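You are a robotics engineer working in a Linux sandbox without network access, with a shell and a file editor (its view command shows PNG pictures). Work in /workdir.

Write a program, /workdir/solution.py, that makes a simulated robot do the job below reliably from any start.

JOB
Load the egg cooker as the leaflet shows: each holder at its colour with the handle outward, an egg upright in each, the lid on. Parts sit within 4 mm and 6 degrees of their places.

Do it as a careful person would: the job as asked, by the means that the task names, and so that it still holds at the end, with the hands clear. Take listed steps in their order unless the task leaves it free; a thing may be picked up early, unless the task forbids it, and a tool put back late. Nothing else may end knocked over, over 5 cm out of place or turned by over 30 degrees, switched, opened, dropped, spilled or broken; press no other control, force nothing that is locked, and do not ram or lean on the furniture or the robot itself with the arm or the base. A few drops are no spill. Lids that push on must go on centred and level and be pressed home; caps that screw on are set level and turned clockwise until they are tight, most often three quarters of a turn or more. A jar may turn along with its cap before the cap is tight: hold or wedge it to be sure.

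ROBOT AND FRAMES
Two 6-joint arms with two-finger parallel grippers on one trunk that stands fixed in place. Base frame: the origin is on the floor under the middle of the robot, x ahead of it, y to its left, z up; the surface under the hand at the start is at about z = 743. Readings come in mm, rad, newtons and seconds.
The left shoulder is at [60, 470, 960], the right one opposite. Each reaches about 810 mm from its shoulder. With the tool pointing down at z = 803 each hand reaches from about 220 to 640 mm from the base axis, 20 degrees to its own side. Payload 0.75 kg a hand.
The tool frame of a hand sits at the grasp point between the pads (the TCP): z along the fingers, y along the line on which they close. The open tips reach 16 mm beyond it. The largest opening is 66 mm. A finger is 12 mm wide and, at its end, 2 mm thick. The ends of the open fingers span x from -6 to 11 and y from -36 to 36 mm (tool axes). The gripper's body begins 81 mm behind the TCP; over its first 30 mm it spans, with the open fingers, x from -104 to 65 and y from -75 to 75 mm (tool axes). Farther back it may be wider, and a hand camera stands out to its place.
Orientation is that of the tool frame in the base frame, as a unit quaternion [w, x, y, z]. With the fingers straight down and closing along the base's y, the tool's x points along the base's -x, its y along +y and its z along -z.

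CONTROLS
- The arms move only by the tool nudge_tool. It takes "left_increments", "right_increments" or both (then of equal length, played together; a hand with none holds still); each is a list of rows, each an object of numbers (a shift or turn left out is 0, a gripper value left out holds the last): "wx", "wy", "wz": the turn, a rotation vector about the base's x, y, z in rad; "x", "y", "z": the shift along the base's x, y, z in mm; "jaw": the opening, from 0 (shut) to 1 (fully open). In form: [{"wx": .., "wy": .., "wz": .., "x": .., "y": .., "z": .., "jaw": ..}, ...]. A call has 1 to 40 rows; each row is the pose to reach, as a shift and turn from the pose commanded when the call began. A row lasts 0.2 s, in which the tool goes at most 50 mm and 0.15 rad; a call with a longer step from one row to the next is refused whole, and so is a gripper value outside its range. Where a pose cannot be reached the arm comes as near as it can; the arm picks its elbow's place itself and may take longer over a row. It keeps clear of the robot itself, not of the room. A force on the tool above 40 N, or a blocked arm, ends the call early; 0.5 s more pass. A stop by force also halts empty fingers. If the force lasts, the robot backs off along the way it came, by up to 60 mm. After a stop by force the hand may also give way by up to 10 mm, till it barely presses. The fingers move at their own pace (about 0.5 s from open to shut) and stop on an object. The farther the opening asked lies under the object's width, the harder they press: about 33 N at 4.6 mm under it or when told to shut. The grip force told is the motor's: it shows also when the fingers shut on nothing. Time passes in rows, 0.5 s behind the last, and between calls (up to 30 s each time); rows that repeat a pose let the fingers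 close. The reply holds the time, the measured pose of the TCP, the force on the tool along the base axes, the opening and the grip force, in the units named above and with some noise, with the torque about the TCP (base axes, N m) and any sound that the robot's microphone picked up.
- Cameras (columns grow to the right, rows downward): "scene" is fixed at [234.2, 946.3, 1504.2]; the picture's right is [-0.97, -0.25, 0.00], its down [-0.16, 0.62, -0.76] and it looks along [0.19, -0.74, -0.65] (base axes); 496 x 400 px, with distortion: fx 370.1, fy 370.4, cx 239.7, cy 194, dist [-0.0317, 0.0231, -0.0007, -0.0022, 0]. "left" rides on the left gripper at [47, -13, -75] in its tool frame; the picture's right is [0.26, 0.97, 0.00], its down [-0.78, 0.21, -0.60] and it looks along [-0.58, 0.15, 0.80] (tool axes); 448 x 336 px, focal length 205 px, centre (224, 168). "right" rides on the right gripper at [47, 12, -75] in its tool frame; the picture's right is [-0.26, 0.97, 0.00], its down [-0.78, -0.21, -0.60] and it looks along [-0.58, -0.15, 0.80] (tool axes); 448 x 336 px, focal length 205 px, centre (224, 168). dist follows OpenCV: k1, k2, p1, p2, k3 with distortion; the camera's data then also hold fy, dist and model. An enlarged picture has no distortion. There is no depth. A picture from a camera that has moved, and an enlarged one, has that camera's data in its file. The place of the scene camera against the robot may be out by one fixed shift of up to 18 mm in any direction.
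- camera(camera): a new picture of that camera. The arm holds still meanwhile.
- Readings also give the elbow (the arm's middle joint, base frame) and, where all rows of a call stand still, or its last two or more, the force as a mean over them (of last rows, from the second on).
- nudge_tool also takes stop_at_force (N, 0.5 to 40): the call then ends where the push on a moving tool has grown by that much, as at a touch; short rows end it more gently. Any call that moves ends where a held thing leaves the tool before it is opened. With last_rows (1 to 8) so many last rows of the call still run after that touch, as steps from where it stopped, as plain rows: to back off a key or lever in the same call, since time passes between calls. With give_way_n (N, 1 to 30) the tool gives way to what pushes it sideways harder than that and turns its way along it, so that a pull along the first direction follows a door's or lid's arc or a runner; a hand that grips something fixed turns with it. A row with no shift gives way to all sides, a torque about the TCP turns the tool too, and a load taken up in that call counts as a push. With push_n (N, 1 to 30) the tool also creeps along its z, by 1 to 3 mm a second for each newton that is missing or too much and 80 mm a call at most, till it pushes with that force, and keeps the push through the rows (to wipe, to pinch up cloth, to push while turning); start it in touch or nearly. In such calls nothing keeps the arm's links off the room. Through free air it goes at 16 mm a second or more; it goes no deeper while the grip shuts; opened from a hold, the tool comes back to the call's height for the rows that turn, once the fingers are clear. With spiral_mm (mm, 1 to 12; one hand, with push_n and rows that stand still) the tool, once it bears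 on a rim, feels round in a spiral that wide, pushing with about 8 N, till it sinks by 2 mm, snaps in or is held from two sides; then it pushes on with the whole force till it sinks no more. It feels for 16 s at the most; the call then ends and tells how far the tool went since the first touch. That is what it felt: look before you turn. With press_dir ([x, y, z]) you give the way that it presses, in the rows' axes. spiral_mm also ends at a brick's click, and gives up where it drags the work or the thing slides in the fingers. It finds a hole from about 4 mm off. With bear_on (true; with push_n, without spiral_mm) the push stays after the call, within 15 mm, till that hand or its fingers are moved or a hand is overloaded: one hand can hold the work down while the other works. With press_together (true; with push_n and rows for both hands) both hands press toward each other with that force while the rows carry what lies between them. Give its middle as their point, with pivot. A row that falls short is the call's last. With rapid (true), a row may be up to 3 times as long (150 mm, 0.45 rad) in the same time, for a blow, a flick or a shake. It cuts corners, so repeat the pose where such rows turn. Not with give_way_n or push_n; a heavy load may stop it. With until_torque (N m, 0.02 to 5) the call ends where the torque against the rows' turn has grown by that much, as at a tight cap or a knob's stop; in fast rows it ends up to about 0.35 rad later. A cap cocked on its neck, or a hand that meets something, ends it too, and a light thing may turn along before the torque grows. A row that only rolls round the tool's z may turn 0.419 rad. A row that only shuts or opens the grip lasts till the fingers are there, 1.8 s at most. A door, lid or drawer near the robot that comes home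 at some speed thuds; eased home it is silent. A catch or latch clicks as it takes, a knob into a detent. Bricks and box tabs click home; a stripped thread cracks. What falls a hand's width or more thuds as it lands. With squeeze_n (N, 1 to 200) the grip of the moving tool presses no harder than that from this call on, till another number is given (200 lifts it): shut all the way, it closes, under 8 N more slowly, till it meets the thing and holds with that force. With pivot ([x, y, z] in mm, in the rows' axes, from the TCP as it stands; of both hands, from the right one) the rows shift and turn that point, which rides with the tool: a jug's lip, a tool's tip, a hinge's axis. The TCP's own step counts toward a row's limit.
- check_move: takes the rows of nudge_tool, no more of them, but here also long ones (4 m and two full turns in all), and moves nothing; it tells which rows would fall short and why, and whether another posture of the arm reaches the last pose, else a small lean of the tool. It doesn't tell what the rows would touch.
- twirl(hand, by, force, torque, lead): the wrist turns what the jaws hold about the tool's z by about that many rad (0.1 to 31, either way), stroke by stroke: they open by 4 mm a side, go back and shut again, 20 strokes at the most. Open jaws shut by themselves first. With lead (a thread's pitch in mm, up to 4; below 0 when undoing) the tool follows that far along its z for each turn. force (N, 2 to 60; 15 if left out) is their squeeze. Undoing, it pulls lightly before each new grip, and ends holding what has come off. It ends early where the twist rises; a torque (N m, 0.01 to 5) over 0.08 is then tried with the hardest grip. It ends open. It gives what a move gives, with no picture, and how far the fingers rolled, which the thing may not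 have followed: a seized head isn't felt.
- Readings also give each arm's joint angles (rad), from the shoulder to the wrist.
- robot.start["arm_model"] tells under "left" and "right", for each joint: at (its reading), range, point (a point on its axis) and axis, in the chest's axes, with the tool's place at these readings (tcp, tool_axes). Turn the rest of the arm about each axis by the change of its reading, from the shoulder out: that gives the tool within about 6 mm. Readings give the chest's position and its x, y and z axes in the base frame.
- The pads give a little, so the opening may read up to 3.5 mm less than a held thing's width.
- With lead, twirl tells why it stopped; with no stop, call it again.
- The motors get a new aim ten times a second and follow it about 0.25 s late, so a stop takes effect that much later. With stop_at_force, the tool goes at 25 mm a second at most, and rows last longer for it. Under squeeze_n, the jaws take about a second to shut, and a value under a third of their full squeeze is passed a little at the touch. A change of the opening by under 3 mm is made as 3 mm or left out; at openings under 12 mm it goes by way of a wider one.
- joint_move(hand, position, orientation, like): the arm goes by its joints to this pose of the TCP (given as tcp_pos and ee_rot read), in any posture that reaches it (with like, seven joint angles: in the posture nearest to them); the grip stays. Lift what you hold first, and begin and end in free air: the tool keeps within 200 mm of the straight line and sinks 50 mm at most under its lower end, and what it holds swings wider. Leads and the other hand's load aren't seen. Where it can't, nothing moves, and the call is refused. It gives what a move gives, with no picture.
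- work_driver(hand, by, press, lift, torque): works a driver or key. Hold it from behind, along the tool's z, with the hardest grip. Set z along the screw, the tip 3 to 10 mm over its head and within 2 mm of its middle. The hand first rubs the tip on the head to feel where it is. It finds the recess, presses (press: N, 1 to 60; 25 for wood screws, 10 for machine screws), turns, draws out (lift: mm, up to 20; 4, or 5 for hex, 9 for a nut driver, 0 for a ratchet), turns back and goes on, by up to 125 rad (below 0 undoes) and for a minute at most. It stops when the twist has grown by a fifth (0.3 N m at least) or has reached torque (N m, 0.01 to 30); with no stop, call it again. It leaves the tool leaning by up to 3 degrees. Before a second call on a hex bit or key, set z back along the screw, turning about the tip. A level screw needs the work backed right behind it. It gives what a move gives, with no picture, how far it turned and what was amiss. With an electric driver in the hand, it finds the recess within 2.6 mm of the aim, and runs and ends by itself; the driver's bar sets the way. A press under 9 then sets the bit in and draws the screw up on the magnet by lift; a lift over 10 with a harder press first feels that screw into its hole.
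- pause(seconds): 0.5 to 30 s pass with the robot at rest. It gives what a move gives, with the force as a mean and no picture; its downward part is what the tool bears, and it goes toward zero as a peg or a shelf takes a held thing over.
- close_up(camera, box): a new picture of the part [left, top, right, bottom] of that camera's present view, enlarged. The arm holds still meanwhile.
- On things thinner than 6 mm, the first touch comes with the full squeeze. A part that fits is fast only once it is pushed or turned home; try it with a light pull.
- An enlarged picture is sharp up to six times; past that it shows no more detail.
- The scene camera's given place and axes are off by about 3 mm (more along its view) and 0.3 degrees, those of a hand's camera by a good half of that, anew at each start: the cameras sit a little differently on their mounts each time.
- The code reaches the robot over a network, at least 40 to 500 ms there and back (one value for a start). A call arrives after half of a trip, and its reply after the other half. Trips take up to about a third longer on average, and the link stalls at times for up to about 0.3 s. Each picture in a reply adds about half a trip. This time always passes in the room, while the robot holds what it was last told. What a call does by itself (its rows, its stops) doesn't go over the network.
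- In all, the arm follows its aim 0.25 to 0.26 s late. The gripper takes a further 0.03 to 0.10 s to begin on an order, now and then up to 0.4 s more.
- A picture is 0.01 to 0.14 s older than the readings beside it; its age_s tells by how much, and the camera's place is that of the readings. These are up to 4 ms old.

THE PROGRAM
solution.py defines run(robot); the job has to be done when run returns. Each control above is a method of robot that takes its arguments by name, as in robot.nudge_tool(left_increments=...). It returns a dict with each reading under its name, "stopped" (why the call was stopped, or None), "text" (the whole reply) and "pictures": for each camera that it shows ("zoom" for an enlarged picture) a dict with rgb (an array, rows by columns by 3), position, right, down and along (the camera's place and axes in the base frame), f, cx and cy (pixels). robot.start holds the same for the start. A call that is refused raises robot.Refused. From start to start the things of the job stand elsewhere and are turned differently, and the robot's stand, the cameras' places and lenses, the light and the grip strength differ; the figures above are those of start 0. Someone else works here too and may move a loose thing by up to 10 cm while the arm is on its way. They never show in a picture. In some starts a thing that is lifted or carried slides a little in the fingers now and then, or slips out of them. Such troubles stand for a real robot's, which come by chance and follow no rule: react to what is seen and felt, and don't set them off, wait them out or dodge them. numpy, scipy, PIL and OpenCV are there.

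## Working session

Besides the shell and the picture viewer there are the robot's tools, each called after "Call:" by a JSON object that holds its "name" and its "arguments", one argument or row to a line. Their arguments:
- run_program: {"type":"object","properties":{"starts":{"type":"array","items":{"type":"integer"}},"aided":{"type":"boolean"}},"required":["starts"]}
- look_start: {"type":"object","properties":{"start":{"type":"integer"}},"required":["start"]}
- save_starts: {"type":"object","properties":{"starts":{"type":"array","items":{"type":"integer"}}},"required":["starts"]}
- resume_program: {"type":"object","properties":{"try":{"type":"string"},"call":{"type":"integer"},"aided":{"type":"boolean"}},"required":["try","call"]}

Start 0 reads:
time: 0.0
left_tcp_pos: [348.4, 48.4, 997.8]
left_ee_rot: [-0.007, 0.004, 1.0, 0.011]
left_wrist_force: [-0.8, -1.1, -0.4]
left_torque: [-0.01, -0.03, -0.01]
left_width: 66.0
left_finger_force: 0.1
left_joint angles: [0.97, 0.593, 0.0, 0.906, 0.0, 1.67, 0.963]
left_elbow: [183.0, 290.9, 1175.7]
right_tcp_pos: [319.3, -270.7, 1101.3]
right_ee_rot: [-0.007, 0.0, 1.0, -0.006]
right_wrist_force: [-0.2, -0.6, 0.3]
right_torque: [0.01, -0.03, 0.0]
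right_width: 66.0
right_finger_force: 0.0
right_joint angles: [0.656, -0.087, 0.0, 1.534, 0.0, 1.714, 0.654]
right_elbow: [85.9, -450.0, 1264.1]
chest position: [0.2, 0.1, 959.9]
chest axes: [[1.0, -0.0002, 0.0], [0.0002, 1.0, 0.0], [0.0, 0.0, 1.0]]
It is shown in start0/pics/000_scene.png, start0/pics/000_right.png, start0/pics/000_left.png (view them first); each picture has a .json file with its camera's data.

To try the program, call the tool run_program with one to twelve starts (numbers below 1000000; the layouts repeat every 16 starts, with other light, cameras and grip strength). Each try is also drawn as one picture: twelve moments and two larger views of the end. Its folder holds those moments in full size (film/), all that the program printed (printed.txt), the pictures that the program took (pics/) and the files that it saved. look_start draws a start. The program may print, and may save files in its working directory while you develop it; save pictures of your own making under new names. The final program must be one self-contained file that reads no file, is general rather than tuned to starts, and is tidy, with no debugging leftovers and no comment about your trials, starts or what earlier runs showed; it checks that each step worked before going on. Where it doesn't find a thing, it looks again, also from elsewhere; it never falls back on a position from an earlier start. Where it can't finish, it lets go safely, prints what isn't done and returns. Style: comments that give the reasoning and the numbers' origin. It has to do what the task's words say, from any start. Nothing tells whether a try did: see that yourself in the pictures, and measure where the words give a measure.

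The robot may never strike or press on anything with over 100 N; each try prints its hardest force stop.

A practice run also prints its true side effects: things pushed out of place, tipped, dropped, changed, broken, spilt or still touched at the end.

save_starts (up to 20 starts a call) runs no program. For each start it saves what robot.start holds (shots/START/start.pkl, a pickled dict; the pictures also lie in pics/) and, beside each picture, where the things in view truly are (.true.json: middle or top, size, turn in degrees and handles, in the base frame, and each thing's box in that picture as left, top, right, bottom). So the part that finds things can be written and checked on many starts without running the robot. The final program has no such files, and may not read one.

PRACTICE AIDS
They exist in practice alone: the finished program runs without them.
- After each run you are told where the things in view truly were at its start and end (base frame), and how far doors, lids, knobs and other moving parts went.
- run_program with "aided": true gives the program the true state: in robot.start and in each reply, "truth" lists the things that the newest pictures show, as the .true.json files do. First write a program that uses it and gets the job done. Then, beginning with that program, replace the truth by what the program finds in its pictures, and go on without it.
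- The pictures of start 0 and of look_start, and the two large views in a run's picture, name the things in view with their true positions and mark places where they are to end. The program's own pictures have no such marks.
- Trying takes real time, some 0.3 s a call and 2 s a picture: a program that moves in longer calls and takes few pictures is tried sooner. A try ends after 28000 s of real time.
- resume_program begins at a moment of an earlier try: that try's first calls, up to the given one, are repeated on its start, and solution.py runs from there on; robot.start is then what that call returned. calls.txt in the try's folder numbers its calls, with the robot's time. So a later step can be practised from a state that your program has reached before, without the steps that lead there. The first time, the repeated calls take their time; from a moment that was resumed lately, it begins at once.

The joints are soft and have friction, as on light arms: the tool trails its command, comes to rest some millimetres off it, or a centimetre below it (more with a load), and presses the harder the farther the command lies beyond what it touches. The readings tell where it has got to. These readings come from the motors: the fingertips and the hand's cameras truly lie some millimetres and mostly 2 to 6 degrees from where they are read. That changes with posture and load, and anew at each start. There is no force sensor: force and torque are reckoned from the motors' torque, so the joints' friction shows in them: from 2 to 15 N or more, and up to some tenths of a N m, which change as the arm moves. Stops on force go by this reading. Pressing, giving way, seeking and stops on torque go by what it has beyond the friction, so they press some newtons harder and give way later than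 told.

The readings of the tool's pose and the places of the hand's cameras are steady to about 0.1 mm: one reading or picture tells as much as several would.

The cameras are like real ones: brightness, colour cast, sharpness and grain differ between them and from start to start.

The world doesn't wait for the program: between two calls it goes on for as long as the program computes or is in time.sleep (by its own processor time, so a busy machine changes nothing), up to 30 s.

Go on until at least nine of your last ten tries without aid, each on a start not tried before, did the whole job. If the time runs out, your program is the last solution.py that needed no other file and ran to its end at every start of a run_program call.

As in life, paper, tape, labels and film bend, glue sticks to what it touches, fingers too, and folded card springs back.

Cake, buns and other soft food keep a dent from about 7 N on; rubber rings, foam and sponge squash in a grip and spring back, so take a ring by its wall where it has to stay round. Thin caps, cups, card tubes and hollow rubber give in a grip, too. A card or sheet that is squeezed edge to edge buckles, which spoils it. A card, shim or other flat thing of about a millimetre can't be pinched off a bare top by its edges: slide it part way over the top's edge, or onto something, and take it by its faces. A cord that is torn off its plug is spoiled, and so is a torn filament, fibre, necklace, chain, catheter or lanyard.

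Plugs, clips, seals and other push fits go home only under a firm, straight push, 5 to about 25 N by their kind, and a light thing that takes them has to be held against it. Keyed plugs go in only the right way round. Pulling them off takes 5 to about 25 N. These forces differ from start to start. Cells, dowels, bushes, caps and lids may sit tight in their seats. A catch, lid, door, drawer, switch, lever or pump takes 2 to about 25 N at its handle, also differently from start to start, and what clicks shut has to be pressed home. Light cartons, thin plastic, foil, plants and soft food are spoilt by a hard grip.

```bash
cd /workdir; ls -laR . | head -50; cat start0/pics/*.json; nproc; free -g; python3 -c "import cv2, numpy, scipy; print(cv2.__version__, numpy.__version__, scipy.__version__)"; pip list 2>/dev/null
```

```text
.:
total 16
drwxr-xr-x  4 agent agent 4096 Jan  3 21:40 .
drwxr-xr-x 22 root  root  4096 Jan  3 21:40 ..
drwxr-xr-x  2 agent agent 4096 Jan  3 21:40 pics
drwxr-xr-x  3 agent agent 4096 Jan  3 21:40 start0

./pics:
total 8
drwxr-xr-x 2 agent agent 4096 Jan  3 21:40 .
drwxr-xr-x 4 agent agent 4096 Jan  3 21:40 ..

./start0:
total 12
drwxr-xr-x 3 agent agent 4096 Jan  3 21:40 .
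drwxr-xr-x 4 agent agent 4096 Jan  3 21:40 ..
drwxr-xr-x 2 agent agent 4096 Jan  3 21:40 pics

./start0/pics:
total 796
drwxr-xr-x 2 agent agent   4096 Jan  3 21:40 .
drwxr-xr-x 3 agent agent   4096 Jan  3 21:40 ..
-rw-r--r-- 1 agent agent    195 Jan  1  1970 000_left.json
-rw-r--r-- 1 agent agent 256149 Jan  1  1970 000_left.png
-rw-r--r-- 1 agent agent    199 Jan  1  1970 000_right.json
-rw-r--r-- 1 agent agent 207311 Jan  1  1970 000_right.png
-rw-r--r-- 1 agent agent    277 Jan  1  1970 000_scene.json
-rw-r--r-- 1 agent agent 324163 Jan  1  1970 000_scene.png
{"position": [300.2, 34.9, 1073.4], "right": [-0.2493, 0.9681, 0.0245], "down": [0.7857, 0.1874, 0.5896], "along": [0.5662, 0.1663, -0.8073], "f": 205.1, "cx": 224.0, "cy": 168.0, "age_s": 0.044}{"position": [272.7, -256.6, 1178.1], "right": [0.2566, 0.9663, -0.0173], "down": [0.7842, -0.1977, 0.5881], "along": [0.5649, -0.1645, -0.8086], "f": 205.1, "cx": 224.0, "cy": 168.0, "age_s": 0.031}{"position": [234.2, 946.3, 1504.2], "right": [-0.9671, -0.2546, 0.0], "down": [-0.1645, 0.6248, -0.7633], "along": [0.1943, -0.7381, -0.6461], "f": 370.1, "cx": 239.7, "cy": 194.0, "fy": 370.4, "dist": [-0.0317, 0.0231, -0.0007, -0.0022, 0], "model": "radial", "age_s": 0.045}2
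               total        used        free      shared  buff/cache   available
Mem:               3           0           3           0           0           3
Swap:              0           0           0
4.12.0 2.3.5 1.16.1
```

View /workdir/start0/pics/000_scene.png

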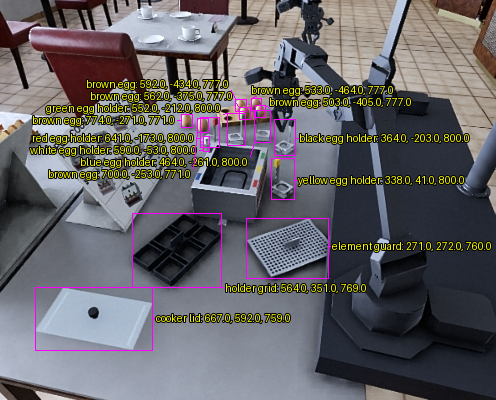

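View /workdir/start0/pics/000_left.png

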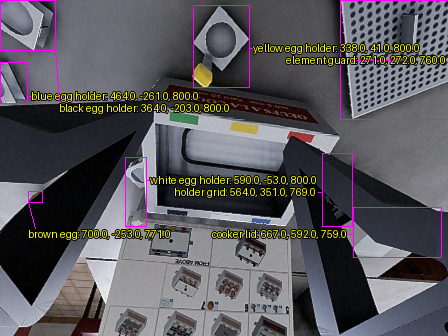

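View /workdir/start0/pics/000_right.png

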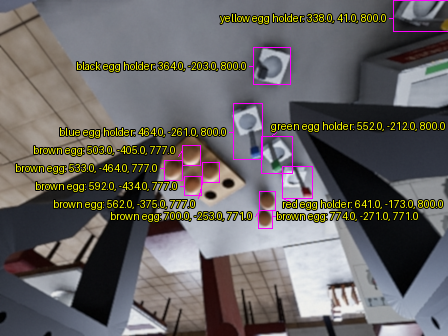

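Call:
{"name": "save_starts", "arguments": {
  "starts": [0,1,2,3,4,5,6,7,8,9,10,11,12,13,14,15]
}}

```text
shots/0: start.pkl, pics/000_scene.true.json, pics/000_right.true.json, pics/000_left.true.json
shots/1: start.pkl, pics/000_scene.true.json, pics/000_right.true.json, pics/000_left.true.json
shots/2: start.pkl, pics/000_scene.true.json, pics/000_right.true.json, pics/000_left.true.json
shots/3: start.pkl, pics/000_scene.true.json, pics/000_right.true.json, pics/000_left.true.json
shots/4: start.pkl, pics/000_scene.true.json, pics/000_right.true.json, pics/000_left.true.json
shots/5: start.pkl, pics/000_scene.true.json, pics/000_right.true.json, pics/000_left.true.json
shots/6: start.pkl, pics/000_scene.true.json, pics/000_right.true.json, pics/000_left.true.json
shots/7: start.pkl, pics/000_scene.true.json, pics/000_right.true.json, pics/000_left.true.json
shots/8: start.pkl, pics/000_scene.true.json, pics/000_right.true.json, pics/000_left.true.json
shots/9: start.pkl, pics/000_scene.true.json, pics/000_right.true.json, pics/000_left.true.json
shots/10: start.pkl, pics/000_scene.true.json, pics/000_right.true.json, pics/000_left.true.json
shots/11: start.pkl, pics/000_scene.true.json, pics/000_right.true.json, pics/000_left.true.json
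shots/12: start.pkl, pics/000_scene.true.json, pics/000_right.true.json, pics/000_left.true.json
shots/13: start.pkl, pics/000_scene.true.json, pics/000_right.true.json, pics/000_left.true.json
shots/14: start.pkl, pics/000_scene.true.json, pics/000_right.true.json, pics/000_left.true.json
shots/15: start.pkl, pics/000_scene.true.json, pics/000_right.true.json, pics/000_left.true.json
```

Call:
{"name": "look_start", "arguments": {
  "start": 1
}}

```text
time: 0.0
left_tcp_pos: [346.7, 63.8, 985.9]
left_ee_rot: [-0.007, 0.003, 1.0, 0.011]
left_wrist_force: [0.0, -0.5, 0.1]
left_torque: [-0.01, 0.01, 0.0]
left_width: 66.0
left_finger_force: 0.1
left_joint angles: [0.956, 0.527, 0.0, 1.056, 0.0, 1.585, 0.949]
left_elbow: [177.0, 304.8, 1189.1]
right_tcp_pos: [280.3, -758.8, 1100.9]
right_ee_rot: [-0.006, 0.001, 1.0, 0.008]
right_wrist_force: [-1.1, -0.1, -0.3]
right_torque: [0.04, 0.01, 0.0]
right_width: 66.0
right_finger_force: 0.1
right_joint angles: [-0.92, 0.035, 0.0, 1.391, 0.0, 1.733, -0.918]
right_elbow: [103.0, -526.0, 1258.1]
chest position: [-0.0, -0.1, 960.0]
chest axes: [[1.0, 0.0, 0.0], [0.0, 1.0, 0.0], [0.0, 0.0, 1.0]]
pictures: runs/002_start1/pics/000_scene.png, runs/002_start1/pics/000_right.png, runs/002_start1/pics/000_left.png
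```

```bash
cd /workdir; ls shots/0/pics; cat shots/0/pics/000_scene.true.json | python3 -m json.tool --compact | sed 's/},/},\n/g'; python3 -c "
import pickle
d=pickle.load(open('shots/0/start.pkl','rb'))
for k,v in d.items():
    if k!='pictures': print(k,v)
for k,v in d['pictures'].items(): print(k,{a:(b if a!='rgb' else b.shape) for a,b in v.items()})
"
```

```text
000_left.json
000_left.png
000_left.true.json
000_right.json
000_right.png
000_right.true.json
000_scene.json
000_scene.png
000_scene.true.json
{"time_s":0.0,"things":[{"name":"element guard","centre":[271.0,272.0,760.0],"size":[200.0,138.0,34.0],"yaw":39.0,"tilt":0,"foot_top_z":[743.0,777.0],"box":[246,218,328,278]},
{"name":"holder grid","centre":[564.0,351.0,769.0],"size":[199.0,137.0,52.0],"yaw":69.0,"tilt":0,"foot_top_z":[743.0,795.0],"box":[132,213,221,287]},
{"name":"red egg holder","centre":[641.0,-173.0,800.0],"size":[50.0,60.0,114.0],"yaw":75.0,"tilt":0,"foot_top_z":[743.0,857.0],"box":[200,117,219,147]},
{"name":"brown egg","centre":[503.0,-405.0,777.0],"size":[43.0,43.0,57.0],"yaw":-63.0,"tilt":0,"foot_top_z":[749.0,806.0],"box":[255,105,265,117]},
{"name":"yellow egg holder","centre":[338.0,41.0,800.0],"size":[50.0,60.0,114.0],"yaw":-119.0,"tilt":0,"foot_top_z":[743.0,857.0],"box":[271,158,294,199]},
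{"name":"brown egg","centre":[533.0,-464.0,777.0],"size":[43.0,43.0,57.0],"yaw":-63.0,"tilt":0,"foot_top_z":[749.0,806.0],"box":[251,98,261,110]},
{"name":"green egg holder","centre":[552.0,-212.0,800.0],"size":[50.0,60.0,114.0],"yaw":117.0,"tilt":0,"foot_top_z":[743.0,857.0],"box":[227,113,245,145]},
{"name":"brown egg","centre":[562.0,-375.0,777.0],"size":[43.0,43.0,57.0],"yaw":-63.0,"tilt":0,"foot_top_z":[749.0,806.0],"box":[239,107,250,119]},
{"name":"blue egg holder","centre":[464.0,-261.0,800.0],"size":[50.0,60.0,114.0],"yaw":-83.0,"tilt":0,"foot_top_z":[743.0,857.0],"box":[254,110,270,142]},
{"name":"brown egg","centre":[592.0,-434.0,777.0],"size":[43.0,43.0,57.0],"yaw":-63.0,"tilt":0,"foot_top_z":[749.0,806.0],"box":[235,99,246,111]},
{"name":"white egg holder","centre":[590.0,-53.0,800.0],"size":[50.0,60.0,114.0],"yaw":-50.0,"tilt":0,"foot_top_z":[743.0,857.0],"box":[203,136,209,151]},
{"name":"brown egg","centre":[774.0,-271.0,771.0],"size":[43.0,43.0,57.0],"yaw":-164.0,"tilt":0,"foot_top_z":[743.0,800.0],"box":[181,114,192,127]},
{"name":"black egg holder","centre":[364.0,-203.0,800.0],"size":[50.0,60.0,114.0],"yaw":152.0,"tilt":0,"foot_top_z":[743.0,857.0],"box":[274,119,295,155]},
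{"name":"brown egg","centre":[700.0,-253.0,771.0],"size":[43.0,43.0,57.0],"yaw":-104.0,"tilt":0,"foot_top_z":[743.0,800.0],"box":[197,118,208,132]},
{"name":"cooker lid","centre":[667.0,592.0,759.0],"size":[228.0,116.0,32.0],"yaw":-176.0,"tilt":0,"foot_top_z":[743.0,775.0],"box":[35,287,152,350]}]}
stopped None
text time: 0.0
left_tcp_pos: [348.4, 48.4, 997.8]
left_ee_rot: [-0.007, 0.004, 1.0, 0.011]
left_wrist_force: [-0.8, -1.1, -0.4]
left_torque: [-0.01, -0.03, -0.01]
left_width: 66.0
left_finger_force: 0.1
left_joint angles: [0.97, 0.593, 0.0, 0.906, 0.0, 1.67, 0.963]
left_elbow: [183.0, 290.9, 1175.7]
right_tcp_pos: [319.3, -270.7, 1101.3]
right_ee_rot: [-0.007, 0.0, 1.0, -0.006]
right_wrist_force: [-0.2, -0.6, 0.3]
right_torque: [0.01, -0.03, 0.0]
right_width: 66.0
right_finger_force: 0.0
right_joint angles: [0.656, -0.087, 0.0, 1.534, 0.0, 1.714, 0.654]
right_elbow: [85.9, -450.0, 1264.1]
chest position: [0.2, 0.1, 959.9]
chest axes: [[1.0, -0.0002, 0.0], [0.0002, 1.0, 0.0], [0.0, 0.0, 1.0]]
time 0.0
left_tcp_pos [348.4, 48.4, 997.8]
left_ee_rot [-0.007, 0.004, 1.0, 0.011]
left_wrist_force [-0.8, -1.1, -0.4]
left_torque [-0.01, -0.03, -0.01]
left_width 66.0
left_finger_force 0.1
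left_joint angles [0.97, 0.593, 0.0, 0.906, 0.0, 1.67, 0.963]
left_elbow [183.0, 290.9, 1175.7]
right_tcp_pos [319.3, -270.7, 1101.3]
right_ee_rot [-0.007, 0.0, 1.0, -0.006]
right_wrist_force [-0.2, -0.6, 0.3]
right_torque [0.01, -0.03, 0.0]
right_width 66.0
right_finger_force 0.0
right_joint angles [0.656, -0.087, 0.0, 1.534, 0.0, 1.714, 0.654]
right_elbow [85.9, -450.0, 1264.1]
chest position [0.2, 0.1, 959.9]
chest axes [[1.0, -0.0002, 0.0], [0.0002, 1.0, 0.0], [0.0, 0.0, 1.0]]
arm_model {'left': {'at': [0.97093, 0.59271, 0.0, 0.90548, -0.0007, 1.67063, 0.96395], 'range': [[-3.05433, 3.05433], [-1.81514, 1.22173], [0.0, 0.0], [0.03491, 3.10669], [-3.05433, 3.05433], [-1.8326, 2.19911], [-3.05433, 3.05433]], 'point': [[60.0, 470.0, -48.1], [60.0, 470.0, 0.0], [60.0, 470.0, 0.0], [182.5, 290.9, 215.6], [295.1, 126.3, 230.1], [351.4, 43.9, 237.4], [349.8, 46.3, 132.7]], 'axis': [[0.0, 0.0, -1.0], [0.8254, 0.5645, 0.0], [0.0, 0.0, 0.0], [0.8254, 0.5645, 0.0], [-0.563, 0.8233, -0.0727], [0.8254, 0.5645, 0.0008], [0.0147, -0.0228, 0.9996]], 'slides': [False, False, False, False, False, False, False], 'tcp': [348.5, 48.5, 37.7], 'tool_axes': [[-0.9999, 0.0061, 0.014], [0.0064, 0.9997, 0.0227], [-0.0139, 0.0228, -0.9996]]}, 'right': {'at': [0.65589, -0.08692, 0.0, 1.53467, -0.0007, 1.71391, 0.65502], 'range': [[-3.05433, 3.05433], [-1.81514, 1.22173], [0.0, 0.0], [0.03491, 3.10669], [-3.05433, 3.05433], [-1.8326, 2.19911], [-3.05433, 3.05433]], 'point': [[60.0, -470.0, -48.0], [60.0, -470.0, 0.0], [60.0, -470.0, 0.0], [86.4, -449.7, 304.0], [243.7, -328.7, 328.6], [322.3, -268.1, 340.9], [320.7, -269.4, 236.2]], 'axis': [[0.0, 0.0, 1.0], [-0.6099, 0.7925, 0.0], [0.0, 0.0, 0.0], [-0.6099, 0.7925, 0.0], [0.7865, 0.6053, 0.1228], [-0.6099, 0.7925, -0.0007], [-0.0154, -0.0127, -0.9998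]], 'slides': [False, False, False, False, False, False, False], 'tcp': [319.3, -270.7, 141.2], 'tool_axes': [[-0.9999, 0.0, 0.0146], [-0.0001, 0.9999, -0.0127], [-0.0146, -0.0127, -0.9998]]}}
scene {'position': array([ 234.2,  946.3, 1504.2]), 'right': array([-0.9671, -0.2546,  0.    ]), 'down': array([-0.1645,  0.6248, -0.7633]), 'along': array([ 0.1943, -0.7381, -0.6461]), 'f': 370.1, 'cx': 239.7, 'cy': 194.0, 'fy': 370.4, 'dist': array([-0.0317,  0.0231, -0.0007, -0.0022,  0.    ]), 'model': 'radial', 'age_s': 0.045, 'rgb': (400, 496, 3)}
right {'position': array([ 272.7, -256.6, 1178.1]), 'right': array([ 0.2566,  0.9663, -0.0173]), 'down': array([ 0.7842, -0.1977,  0.5881]), 'along': array([ 0.5649, -0.1645, -0.8086]), 'f': 205.1, 'cx': 224.0, 'cy': 168.0, 'age_s': 0.031, 'rgb': (336, 448, 3)}
left {'position': array([ 300.2,   34.9, 1073.4]), 'right': array([-0.2493,  0.9681,  0.0245]), 'down': array([0.7857, 0.1874, 0.5896]), 'along': array([ 0.5662,  0.1663, -0.8073]), 'f': 205.1, 'cx': 224.0, 'cy': 168.0, 'age_s': 0.044, 'rgb': (336, 448, 3)}
```

```bash
cd /workdir; mkdir -p v; python3 -c "
import pickle,cv2,numpy as np
ims=[]
for s in range(16):
    d=pickle.load(open(f'shots/{s}/start.pkl','rb'))
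    im=d['pictures']['scene']['rgb'][:,:,::-1].copy()
    print(im.shape, d['pictures']['scene']['position'], d['left_tcp_pos'], d['right_tcp_pos'])
    im=cv2.resize(im,(496,400))
    cv2.putText(im,str(s),(5,25),0,1,(0,255,255),2)
    ims.append(im)
for k in range(2):
    a=ims[8*k:8*k+8]
    cv2.imwrite(f'v/all{k}.png',np.vstack([np.hstack(a[:4]),np.hstack(a[4:])]))
"
```

```text
(400, 496, 3) [ 234.2  946.3 1504.2] [348.4, 48.4, 997.8] [319.3, -270.7, 1101.3]
(400, 496, 3) [  -11.5 -1124.9  1948.5] [346.7, 63.8, 985.9] [280.3, -758.8, 1100.9]
(400, 496, 3) [ -126.3 -1277.4  2301.8] [333.4, 116.7, 999.9] [303.5, -740.4, 1080.2]
(400, 496, 3) [  270.1 -1013.4  1645.5] [346.8, 63.5, 1020.0] [252.1, -779.6, 1096.2]
(400, 496, 3) [  135.7 -1230.4  2123.8] [348.3, 56.5, 998.4] [428.2, -239.5, 999.7]
(400, 496, 3) [  -49.4 -1302.4  2277.6] [315.9, 160.7, 1053.3] [320.1, -724.6, 1073.9]
(400, 496, 3) [ 201.3 -711.6 1882.5] [331.7, 122.8, 1046.8] [290.3, -749.7, 1016.9]
(400, 496, 3) [ 210.6 1194.8 1919.9] [327.3, 134.8, 1002.8] [315.3, -159.4, 1073.9]
(400, 496, 3) [ 334.2 -625.6 1677.6] [276.0, 87.1, 1073.1] [316.4, -157.6, 1071.6]
(400, 496, 3) [  119.2 -1122.2  1919.4] [375.8, 182.0, 992.1] [334.9, -707.4, 1050.6]
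(400, 496, 3) [ 152.9  859.7 2067.2] [346.8, 66.5, 1030.2] [356.6, -217.3, 1056.2]
(400, 496, 3) [-256.6 -528.1 2212.6] [278.5, 78.7, 1068.1] [288.0, -754.1, 1084.8]
(400, 496, 3) [ 127.1 -617.7 2076.7] [340.4, 93.5, 1001.5] [303.5, -181.4, 1111.1]
(400, 496, 3) [-295.9 -981.8 2224.3] [341.2, 91.7, 993.6] [323.5, -266.1, 1095.2]
(400, 496, 3) [  98.4  815.  1586.7] [286.6, 34.6, 1036.1] [395.4, -403.3, 1064.2]
(400, 496, 3) [  70.6  870.4 1527.6] [286.8, 38.3, 1035.4] [351.0, -293.9, 1101.0]
```

View /workdir/v/all0.png

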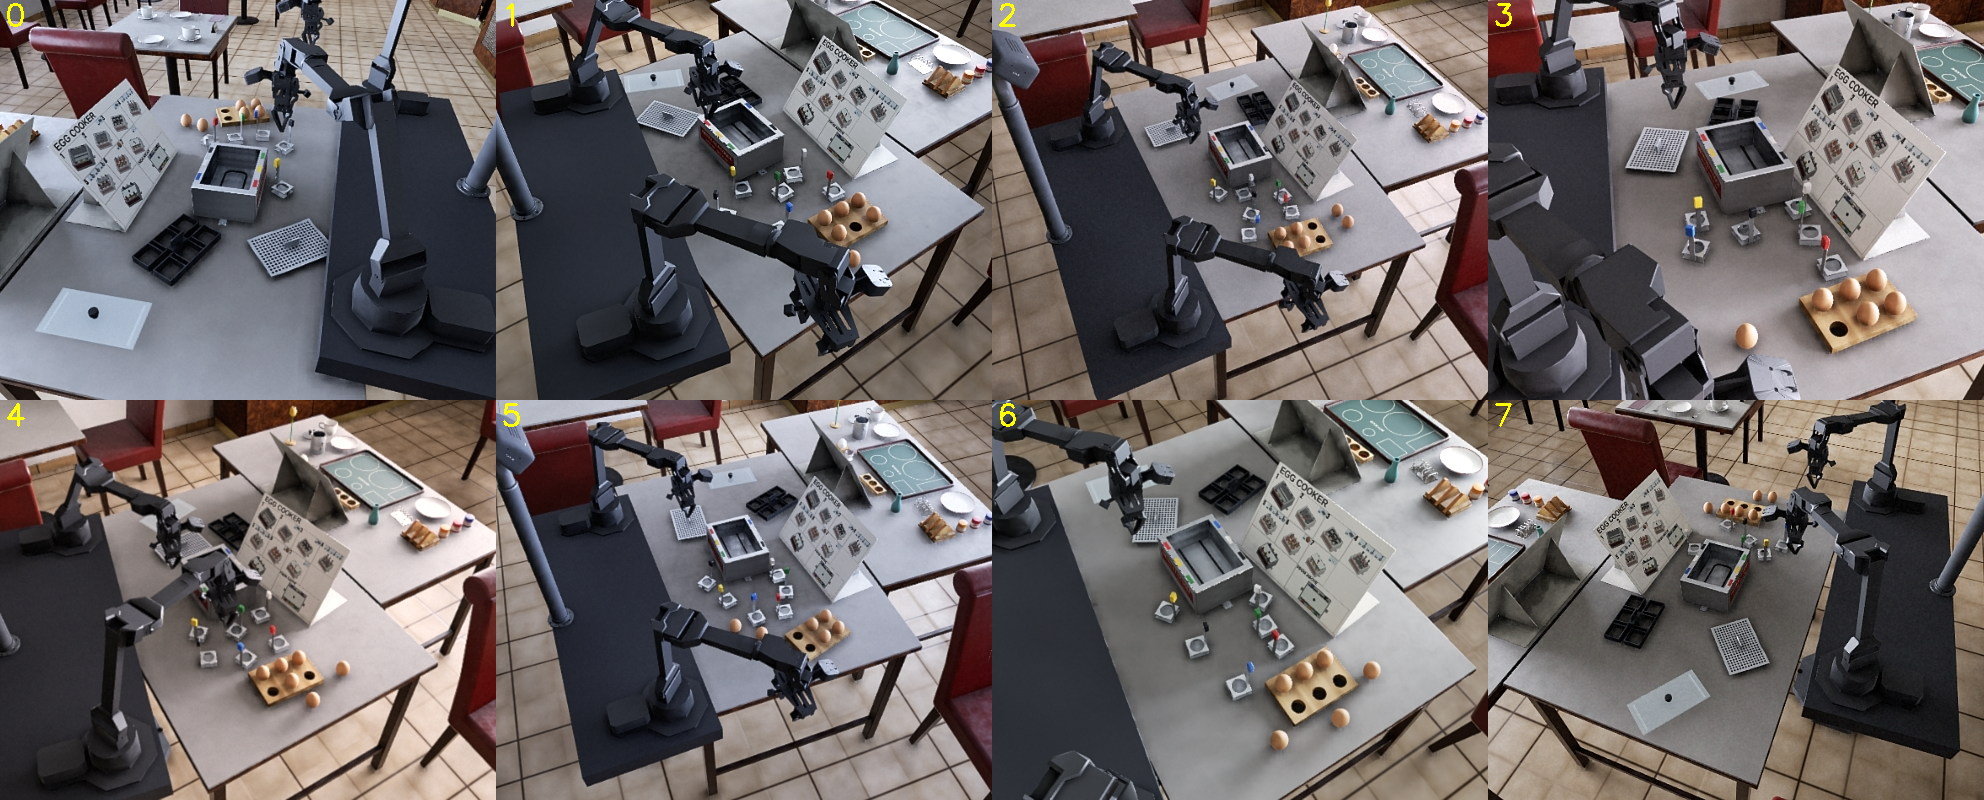

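View /workdir/v/all1.png

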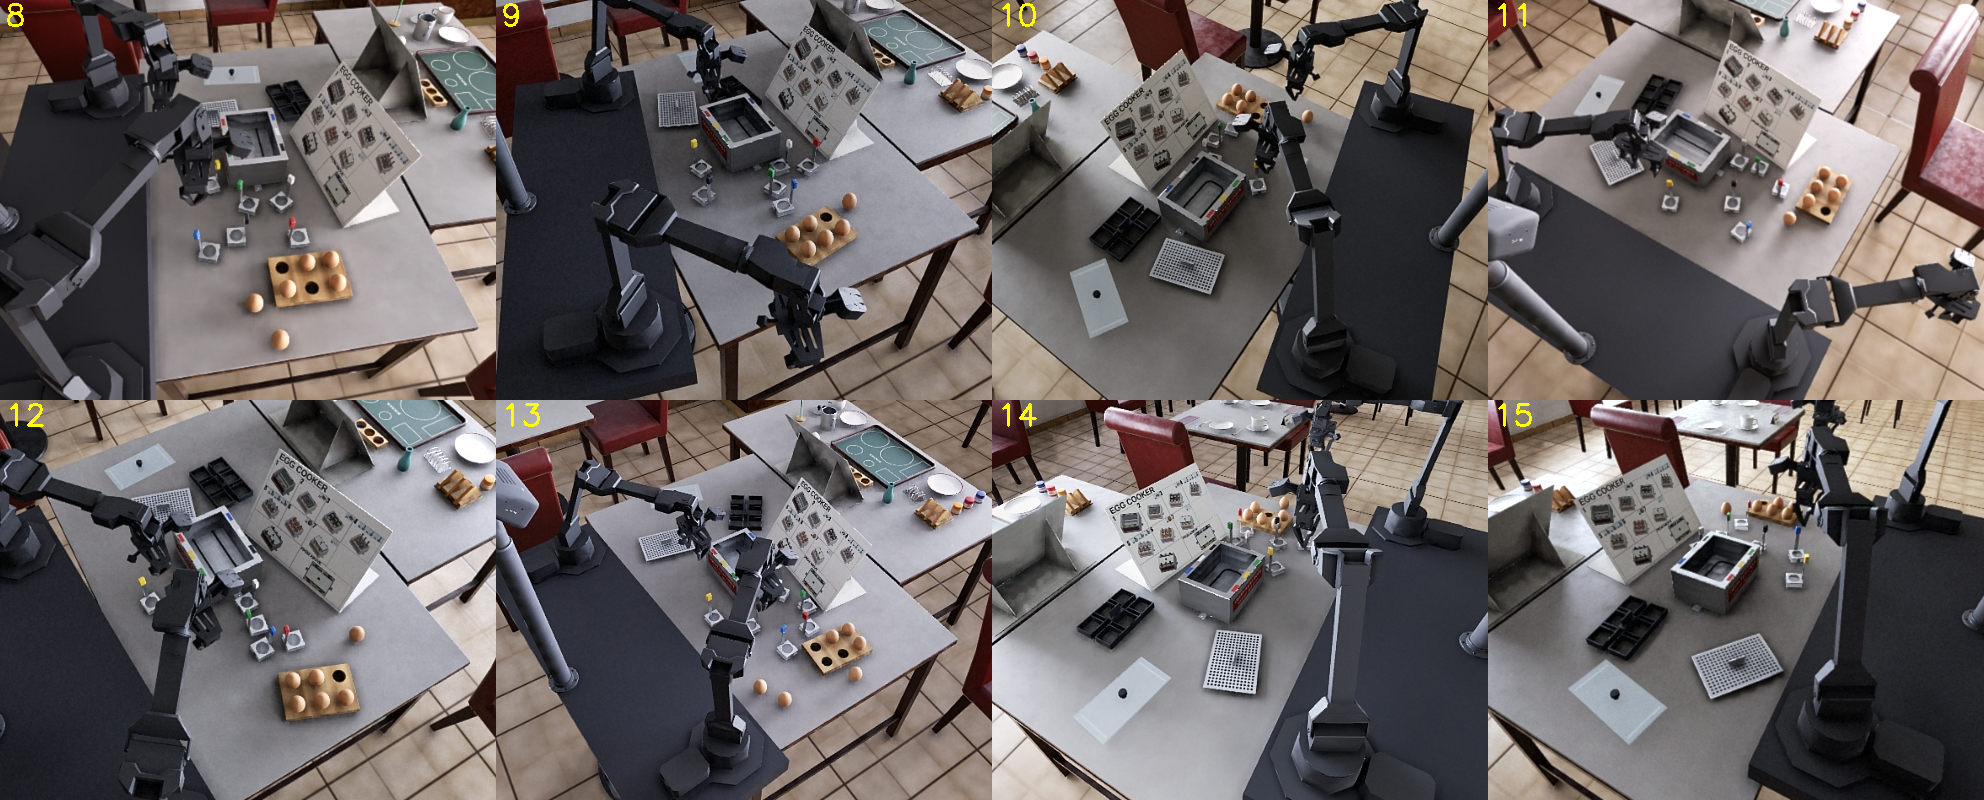

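```bash
cd /workdir; python3 -c "
import json
for s in range(16):
    seen={}
    for c in ['scene','left','right']:
        d=json.load(open(f'shots/{s}/pics/000_{c}.true.json'))
        for t in d['things']:
            seen[(t['name'],tuple(t['centre']))]=t
        ks=set(d.keys())
    print(s,ks)
    print('  ',' | '.join(f\"{k[0].replace(' egg holder','H').replace('brown ','')} {k[1][0]:.0f},{k[1][1]:.0f},{k[1][2]:.0f} y{t['yaw']:.0f}\" for k,t in sorted(seen.items())))
"
cat > solution.py <<'E'
import numpy as np, pickle
def run(robot):
    print(robot.start.get('truth'))
    print([m for m in dir(robot) if not m.startswith('_')])
    for box in ([295,60,465,260],[320,65,400,145],[370,90,460,180],[295,120,380,210],[340,160,430,260],[200,100,320,220],[130,120,210,180],[180,190,290,275],[290,170,370,290],[300,260,440,360],[200,60,290,130]):
        r=robot.close_up(camera='scene',box=box)
        p=r['pictures']['zoom']
        print({k:(v if k!='rgb' else v.shape) for k,v in p.items()})
    print(r['text'])
E
```

```text
0 {'things', 'time_s'}
   blackH 364,-203,800 y152 | blueH 464,-261,800 y-83 | egg 503,-405,777 y-63 | egg 533,-464,777 y-63 | egg 562,-375,777 y-63 | egg 592,-434,777 y-63 | egg 700,-253,771 y-104 | egg 774,-271,771 y-164 | cooker lid 667,592,759 y-176 | element guard 271,272,760 y39 | greenH 552,-212,800 y117 | holder grid 564,351,769 y69 | redH 641,-173,800 y75 | whiteH 590,-53,800 y-50 | yellowH 338,41,800 y-119
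1 {'things', 'time_s'}
   blackH 327,-150,788 y52 | blueH 461,-259,788 y-79 | egg 593,-279,765 y-79 | egg 599,-434,759 y-138 | egg 605,-344,765 y-79 | egg 657,-266,765 y-79 | egg 722,-253,765 y-79 | egg 735,-318,765 y-79 | cooker lid 314,619,747 y-9 | element guard 301,368,748 y134 | greenH 527,-121,788 y105 | holder grid 568,422,757 y104 | redH 676,-178,788 y98 | whiteH 600,-62,788 y-101 | yellowH 412,-63,788 y84
2 {'things', 'time_s'}
   blackH 474,-136,801 y-48 | blueH 426,-223,801 y-109 | egg 515,-343,778 y-94 | egg 520,-278,778 y-94 | egg 581,-348,778 y-94 | egg 586,-282,778 y-94 | egg 773,-265,772 y-6 | egg 778,-331,772 y101 | cooker lid 741,623,760 y7 | element guard 362,441,761 y1 | greenH 621,-104,801 y97 | holder grid 782,425,770 y-94 | redH 611,-190,801 y75 | whiteH 494,-35,801 y-95 | yellowH 397,9,801 y114
3 {'things', 'time_s'}
   blackH 479,-151,795 y-163 | blueH 352,-182,795 y152 | egg 412,-437,767 y-95 | egg 582,-388,773 y-79 | egg 647,-375,773 y-79 | egg 660,-439,773 y-79 | egg 712,-362,773 y-79 | egg 725,-426,773 y-79 | cooker lid 593,563,754 y13 | element guard 311,236,755 y-110 | greenH 621,-183,795 y77 | holder grid 552,350,764 y-111 | redH 637,-292,795 y96 | whiteH 626,-94,795 y-170 | yellowH 371,-92,795 y-179
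4 {'things', 'time_s'}
   blackH 389,-190,800 y78 | blueH 506,-233,800 y120 | egg 534,-316,777 y-82 | egg 599,-306,777 y-82 | egg 609,-372,777 y-82 | egg 643,-453,771 y69 | egg 665,-297,777 y-82 | egg 783,-377,771 y-17 | cooker lid 454,615,759 y30 | egg board 604,-339,753 y-82 | element guard 458,383,760 y16 | greenH 521,-107,800 y-54 | holder grid 691,413,769 y-70 | redH 629,-208,800 y98 | whiteH 626,-65,800 y-84 | yellowH 391,-81,800 y145
5 {'things', 'time_s'}
   blackH 350,42,801 y-58 | blueH 459,-187,801 y5 | egg 369,-207,772 y-80 | egg 444,-275,772 y35 | egg 627,-308,778 y-75 | egg 644,-372,778 y-75 | egg 690,-291,778 y-75 | egg 708,-354,778 y-75 | cooker lid 676,653,760 y-5 | element guard 394,415,761 y84 | greenH 616,-109,801 y-19 | holder grid 784,405,770 y21 | redH 563,-200,801 y80 | whiteH 616,-24,801 y88 | yellowH 385,-75,801 y104
6 {'things', 'time_s'}
   blackH 399,-98,788 y-96 | blueH 450,-252,788 y-92 | egg 470,-420,760 y153 | egg 547,-299,766 y-84 | egg 613,-291,766 y-84 | egg 631,-436,760 y13 | egg 678,-284,766 y-84 | egg 774,-363,760 y-60 | cooker lid 408,620,747 y0 | element guard 458,400,748 y-114 | greenH 585,-119,788 y94 | holder grid 747,425,757 y-158 | redH 595,-194,788 y101 | whiteH 617,-37,788 y124 | yellowH 364,39,788 y-138
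7 {'things', 'time_s'}
   blackH 547,-119,803 y-117 | blueH 400,-134,803 y173 | egg 522,-435,775 y171 | egg 569,-268,781 y-93 | egg 591,-424,775 y-124 | egg 635,-271,781 y-93 | egg 701,-275,781 y-93 | egg 779,-264,775 y15 | cooker lid 571,667,762 y51 | element guard 427,406,763 y128 | greenH 566,-24,803 y85 | holder grid 809,417,772 y-91 | redH 658,-187,803 y68 | whiteH 749,3,803 y-74 | yellowH 459,-51,803 y20
8 {'things', 'time_s'}
   blackH 417,-100,794 y-96 | blueH 327,-136,794 y71 | egg 426,-305,765 y-30 | egg 469,-403,765 y1 | egg 515,-285,771 y-92 | egg 584,-222,771 y-92 | egg 647,-290,771 y-92 | egg 649,-224,771 y-92 | cooker lid 517,665,753 y-6 | egg board 582,-255,747 y-92 | element guard 408,433,754 y0 | greenH 463,5,794 y61 | holder grid 718,465,763 y-81 | redH 581,-133,794 y87 | whiteH 571,0,794 y-59 | yellowH 365,98,794 y-80
9 {'things', 'time_s'}
   blackH 315,-14,792 y-149 | blueH 538,-113,792 y-84 | egg 520,-238,770 y-68 | egg 545,-299,770 y-68 | egg 581,-213,770 y-68 | egg 606,-274,770 y-68 | egg 667,-249,770 y-68 | egg 730,-152,764 y106 | cooker lid 443,723,751 y99 | element guard 308,450,752 y-97 | greenH 530,-35,792 y128 | holder grid 521,484,761 y110 | redH 670,38,792 y-57 | whiteH 581,59,792 y-77 | yellowH 326,115,792 y30
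10 {'things', 'time_s'}
   blackH 420,-143,793 y-114 | blueH 310,-189,793 y-106 | egg 337,-400,764 y-87 | egg 383,-343,764 y83 | egg 577,-414,770 y-102 | egg 590,-349,770 y-102 | egg 641,-427,770 y-102 | egg 655,-363,770 y-102 | cooker lid 711,528,752 y138 | egg board 583,-381,746 y-102 | element guard 505,334,753 y4 | greenH 626,-166,793 y89 | holder grid 749,289,762 y77 | redH 581,-246,793 y91 | whiteH 600,-76,793 y-89 | yellowH 408,-34,793 y-146
11 {'things', 'time_s'}
   blackH 457,-111,803 y-69 | blueH 374,-197,803 y170 | egg 496,-311,774 y-62 | egg 590,-338,780 y-90 | egg 656,-404,780 y-90 | egg 656,-338,780 y-90 | egg 722,-404,780 y-90 | egg 722,-338,780 y-90 | cooker lid 608,601,762 y-169 | element guard 405,359,763 y-120 | greenH 631,-122,803 y94 | holder grid 729,399,772 y-170 | redH 588,-230,803 y99 | whiteH 624,-45,803 y-90 | yellowH 349,77,803 y-68
12 {'things', 'time_s'}
   blackH 302,-30,802 y-29 | blueH 509,-176,802 y-94 | egg 485,-364,780 y-116 | egg 514,-304,780 y-116 | egg 544,-392,780 y-116 | egg 573,-333,780 y-116 | egg 604,-421,780 y-116 | egg 753,-293,774 y-44 | cooker lid 551,649,761 y-177 | element guard 525,432,762 y159 | greenH 531,-104,802 y74 | holder grid 745,417,771 y-90 | redH 589,-203,802 y73 | whiteH 556,-28,802 y-91 | yellowH 315,135,802 y2
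13 {'things', 'time_s'}
   blackH 417,-130,794 y-96 | blueH 450,-276,794 y1 | egg 284,-343,766 y-37 | egg 317,-424,766 y86 | egg 559,-490,766 y24 | egg 597,-341,772 y-99 | egg 653,-416,772 y-99 | egg 663,-351,772 y-99 | cooker lid 590,638,753 y158 | element guard 400,402,754 y-16 | greenH 626,-179,794 y81 | holder grid 769,363,763 y-129 | redH 568,-255,794 y89 | whiteH 590,-77,794 y115 | yellowH 332,-19,794 y-2
14 {'things', 'time_s'}
   blackH 471,-280,797 y-129 | blueH 378,-326,797 y-149 | egg 516,-440,775 y-91 | egg 518,-374,775 y-91 | egg 556,-554,769 y-81 | egg 584,-376,775 y-91 | egg 648,-443,775 y-91 | egg 650,-377,775 y-91 | cooker lid 560,519,756 y-99 | egg board 583,-409,750 y-91 | element guard 364,284,757 y-70 | greenH 622,-204,797 y-16 | holder grid 762,314,766 y-92 | redH 618,-294,797 y-62 | whiteH 523,-156,797 y-100 | yellowH 422,-129,797 y-32
15 {'things', 'time_s'}
   blackH 488,-146,801 y84 | blueH 348,-166,801 y-147 | egg 466,-448,778 y-91 | egg 468,-382,778 y-91 | egg 532,-450,778 y-91 | egg 534,-384,778 y-91 | egg 600,-385,778 y-91 | egg 711,-322,772 y-101 | cooker lid 536,576,760 y-11 | egg board 533,-417,754 y-91 | element guard 325,354,761 y-129 | greenH 637,-149,801 y106 | holder grid 659,376,770 y-88 | redH 609,-266,801 y116 | whiteH 675,-41,801 y60 | yellowH 305,-33,801 y113
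```

Call:
{"name": "run_program", "arguments": {
  "starts": [3],
  "aided": true
}}

```text
start 3: the program ran to its end; ended at 6 s after 11 calls; force stops 0; side effects: none; picture: runs/003_start3/film.png
truly, at the start (base frame, mm): element guard middle [311.0, 236.0, 755.0], turned -110.0 degrees; holder grid middle [552.0, 350.0, 764.0], turned -111.0 degrees; red egg holder middle [637.0, -292.0, 795.0], turned 96.0 degrees; brown egg middle [582.0, -388.0, 773.0], turned -79.0 degrees; yellow egg holder middle [371.0, -92.0, 795.0], turned -179.0 degrees; brown egg middle [412.0, -437.0, 767.0], turned -95.0 degrees; green egg holder middle [621.0, -183.0, 795.0], turned 77.0 degrees; brown egg middle [647.0, -375.0, 773.0], turned -79.0 degrees; blue egg holder middle [352.0, -182.0, 795.0], turned 152.0 degrees; brown egg middle [660.0, -439.0, 773.0], turned -79.0 degrees; white egg holder middle [626.0, -94.0, 795.0], turned -170.0 degrees; brown egg middle [712.0, -362.0, 773.0], turned -79.0 degrees; black egg holder middle [479.0, -151.0, 795.0], turned -163.0 degrees; brown egg middle [725.0, -426.0, 773.0], turned -79.0 degrees; cooker lid middle [593.0, 563.0, 754.0], turned 13.0 degrees
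truly, at the end (base frame, mm): element guard middle [311.0, 236.0, 755.0], turned -110.0 degrees; holder grid middle [552.0, 350.0, 764.0], turned -111.0 degrees; red egg holder middle [637.0, -292.0, 795.0], turned 96.0 degrees; brown egg middle [582.0, -388.0, 773.0], turned -79.0 degrees; yellow egg holder middle [371.0, -92.0, 795.0], turned -179.0 degrees; brown egg middle [412.0, -437.0, 767.0], turned -95.0 degrees; green egg holder middle [621.0, -183.0, 795.0], turned 77.0 degrees; brown egg middle [647.0, -375.0, 773.0], turned -79.0 degrees; blue egg holder middle [352.0, -182.0, 795.0], turned 152.0 degrees; brown egg middle [660.0, -439.0, 773.0], turned -79.0 degrees; white egg holder middle [626.0, -94.0, 795.0], turned -170.0 degrees; brown egg middle [712.0, -362.0, 773.0], turned -79.0 degrees; black egg holder middle [479.0, -151.0, 795.0], turned -163.0 degrees; brown egg middle [725.0, -426.0, 773.0], turned -79.0 degrees; cooker lid middle [593.0, 563.0, 754.0], turned 13.0 degrees
array([ 0.15  ,  0.7459, -0.6489]), 'f': 2586.1, 'cx': -343.9, 'cy': 634.1, 'age_s': 0.054, 'rgb': (394, 496, 3)}
{'position': array([  270.1, -1013.4,  1645.5]), 'right': array([ 0.9804, -0.1972,  0.    ]), 'down': array([-0.128 , -0.6362, -0.7609]), 'along': array([ 0.15  ,  0.7459, -0.6489]), 'f': 2299.0, 'cx': -520.0, 'cy': 455.2, 'age_s': 0.07, 'rgb': (394, 496, 3)}
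{'position': array([  270.1, -1013.4,  1645.5]), 'right': array([ 0.9804, -0.1972,  0.    ]), 'down': array([-0.128 , -0.6362, -0.7609]), 'along': array([ 0.15  ,  0.7459, -0.6489]), 'f': 2307.7, 'cx': -180.7, 'cy': 324.0, 'age_s': 0.082, 'rgb': (394, 496, 3)}
{'position': array([  270.1, -1013.4,  1645.5]), 'right': array([ 0.9804, -0.1972,  0.    ]), 'down': array([-0.128 , -0.6362, -0.7609]), 'along': array([ 0.15  ,  0.7459, -0.6489]), 'f': 2071.0, 'cx': -324.8, 'cy': 133.8, 'age_s': 0.1, 'rgb': (394, 496, 3)}
{'position': array([  270.1, -1013.4,  1645.5]), 'right': array([ 0.9804, -0.1972,  0.    ]), 'down': array([-0.128 , -0.6362, -0.7609]), 'along': array([ 0.15  ,  0.7459, -0.6489]), 'f': 1734.4, 'cx': 180.9, 'cy': 308.7, 'age_s': 0.076, 'rgb': (394, 496, 3)}
{'position': array([  270.1, -1013.4,  1645.5]), 'right': array([ 0.9804, -0.1972,  0.    ]), 'down': array([-0.128 , -0.6362, -0.7609]), 'along': array([ 0.15  ,  0.7459, -0.6489]), 'f': 3274.1, 'cx': 679.8, 'cy': 469.3, 'age_s': 0.074, 'rgb': (394, 496, 3)}
{'position': array([  270.1, -1013.4,  1645.5]), 'right': array([ 0.9804, -0.1972,  0.    ]), 'down': array([-0.128 , -0.6362, -0.7609]), 'along': array([ 0.15  ,  0.7459, -0.6489]), 'f': 2379.5, 'cx': 268.6, 'cy': 23.4, 'age_s': 0.063, 'rgb': (394, 496, 3)}
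{'position': array([  270.1, -1013.4,  1645.5]), 'right': array([ 0.9804, -0.1972,  0.    ]), 'down': array([-0.128 , -0.6362, -0.7609]), 'along': array([ 0.15  ,  0.7459, -0.6489]), 'f': 1730.8, 'cx': -49.1, 'cy': 78.5, 'age_s': 0.095, 'rgb': (394, 496, 3)}
{'position': array([  270.1, -1013.4,  1645.5]), 'right': array([ 0.9804, -0.1972,  0.    ]), 'down': array([-0.128 , -0.6362, -0.7609]), 'along': array([ 0.15  ,  0.7459, -0.6489]), 'f': 1846.6, 'cx': -211.3, 'cy': -211.1, 'age_s': 0.071, 'rgb': (394, 496, 3)}
{'position': array([  270.1, -1013.4,  1645.5]), 'right': array([ 0.9804, -0.1972,  0.    ]), 'down': array([-0.128 , -0.6362, -0.7609]), 'along': array([ 0.15  ,  0.7459, -0.6489]), 'f': 2903.2, 'cx': 218.2, 'cy': 741.6, 'age_s': 0.056, 'rgb': (394, 496, 3)}
5.50 times; it has an f, cx and cy of its own
```

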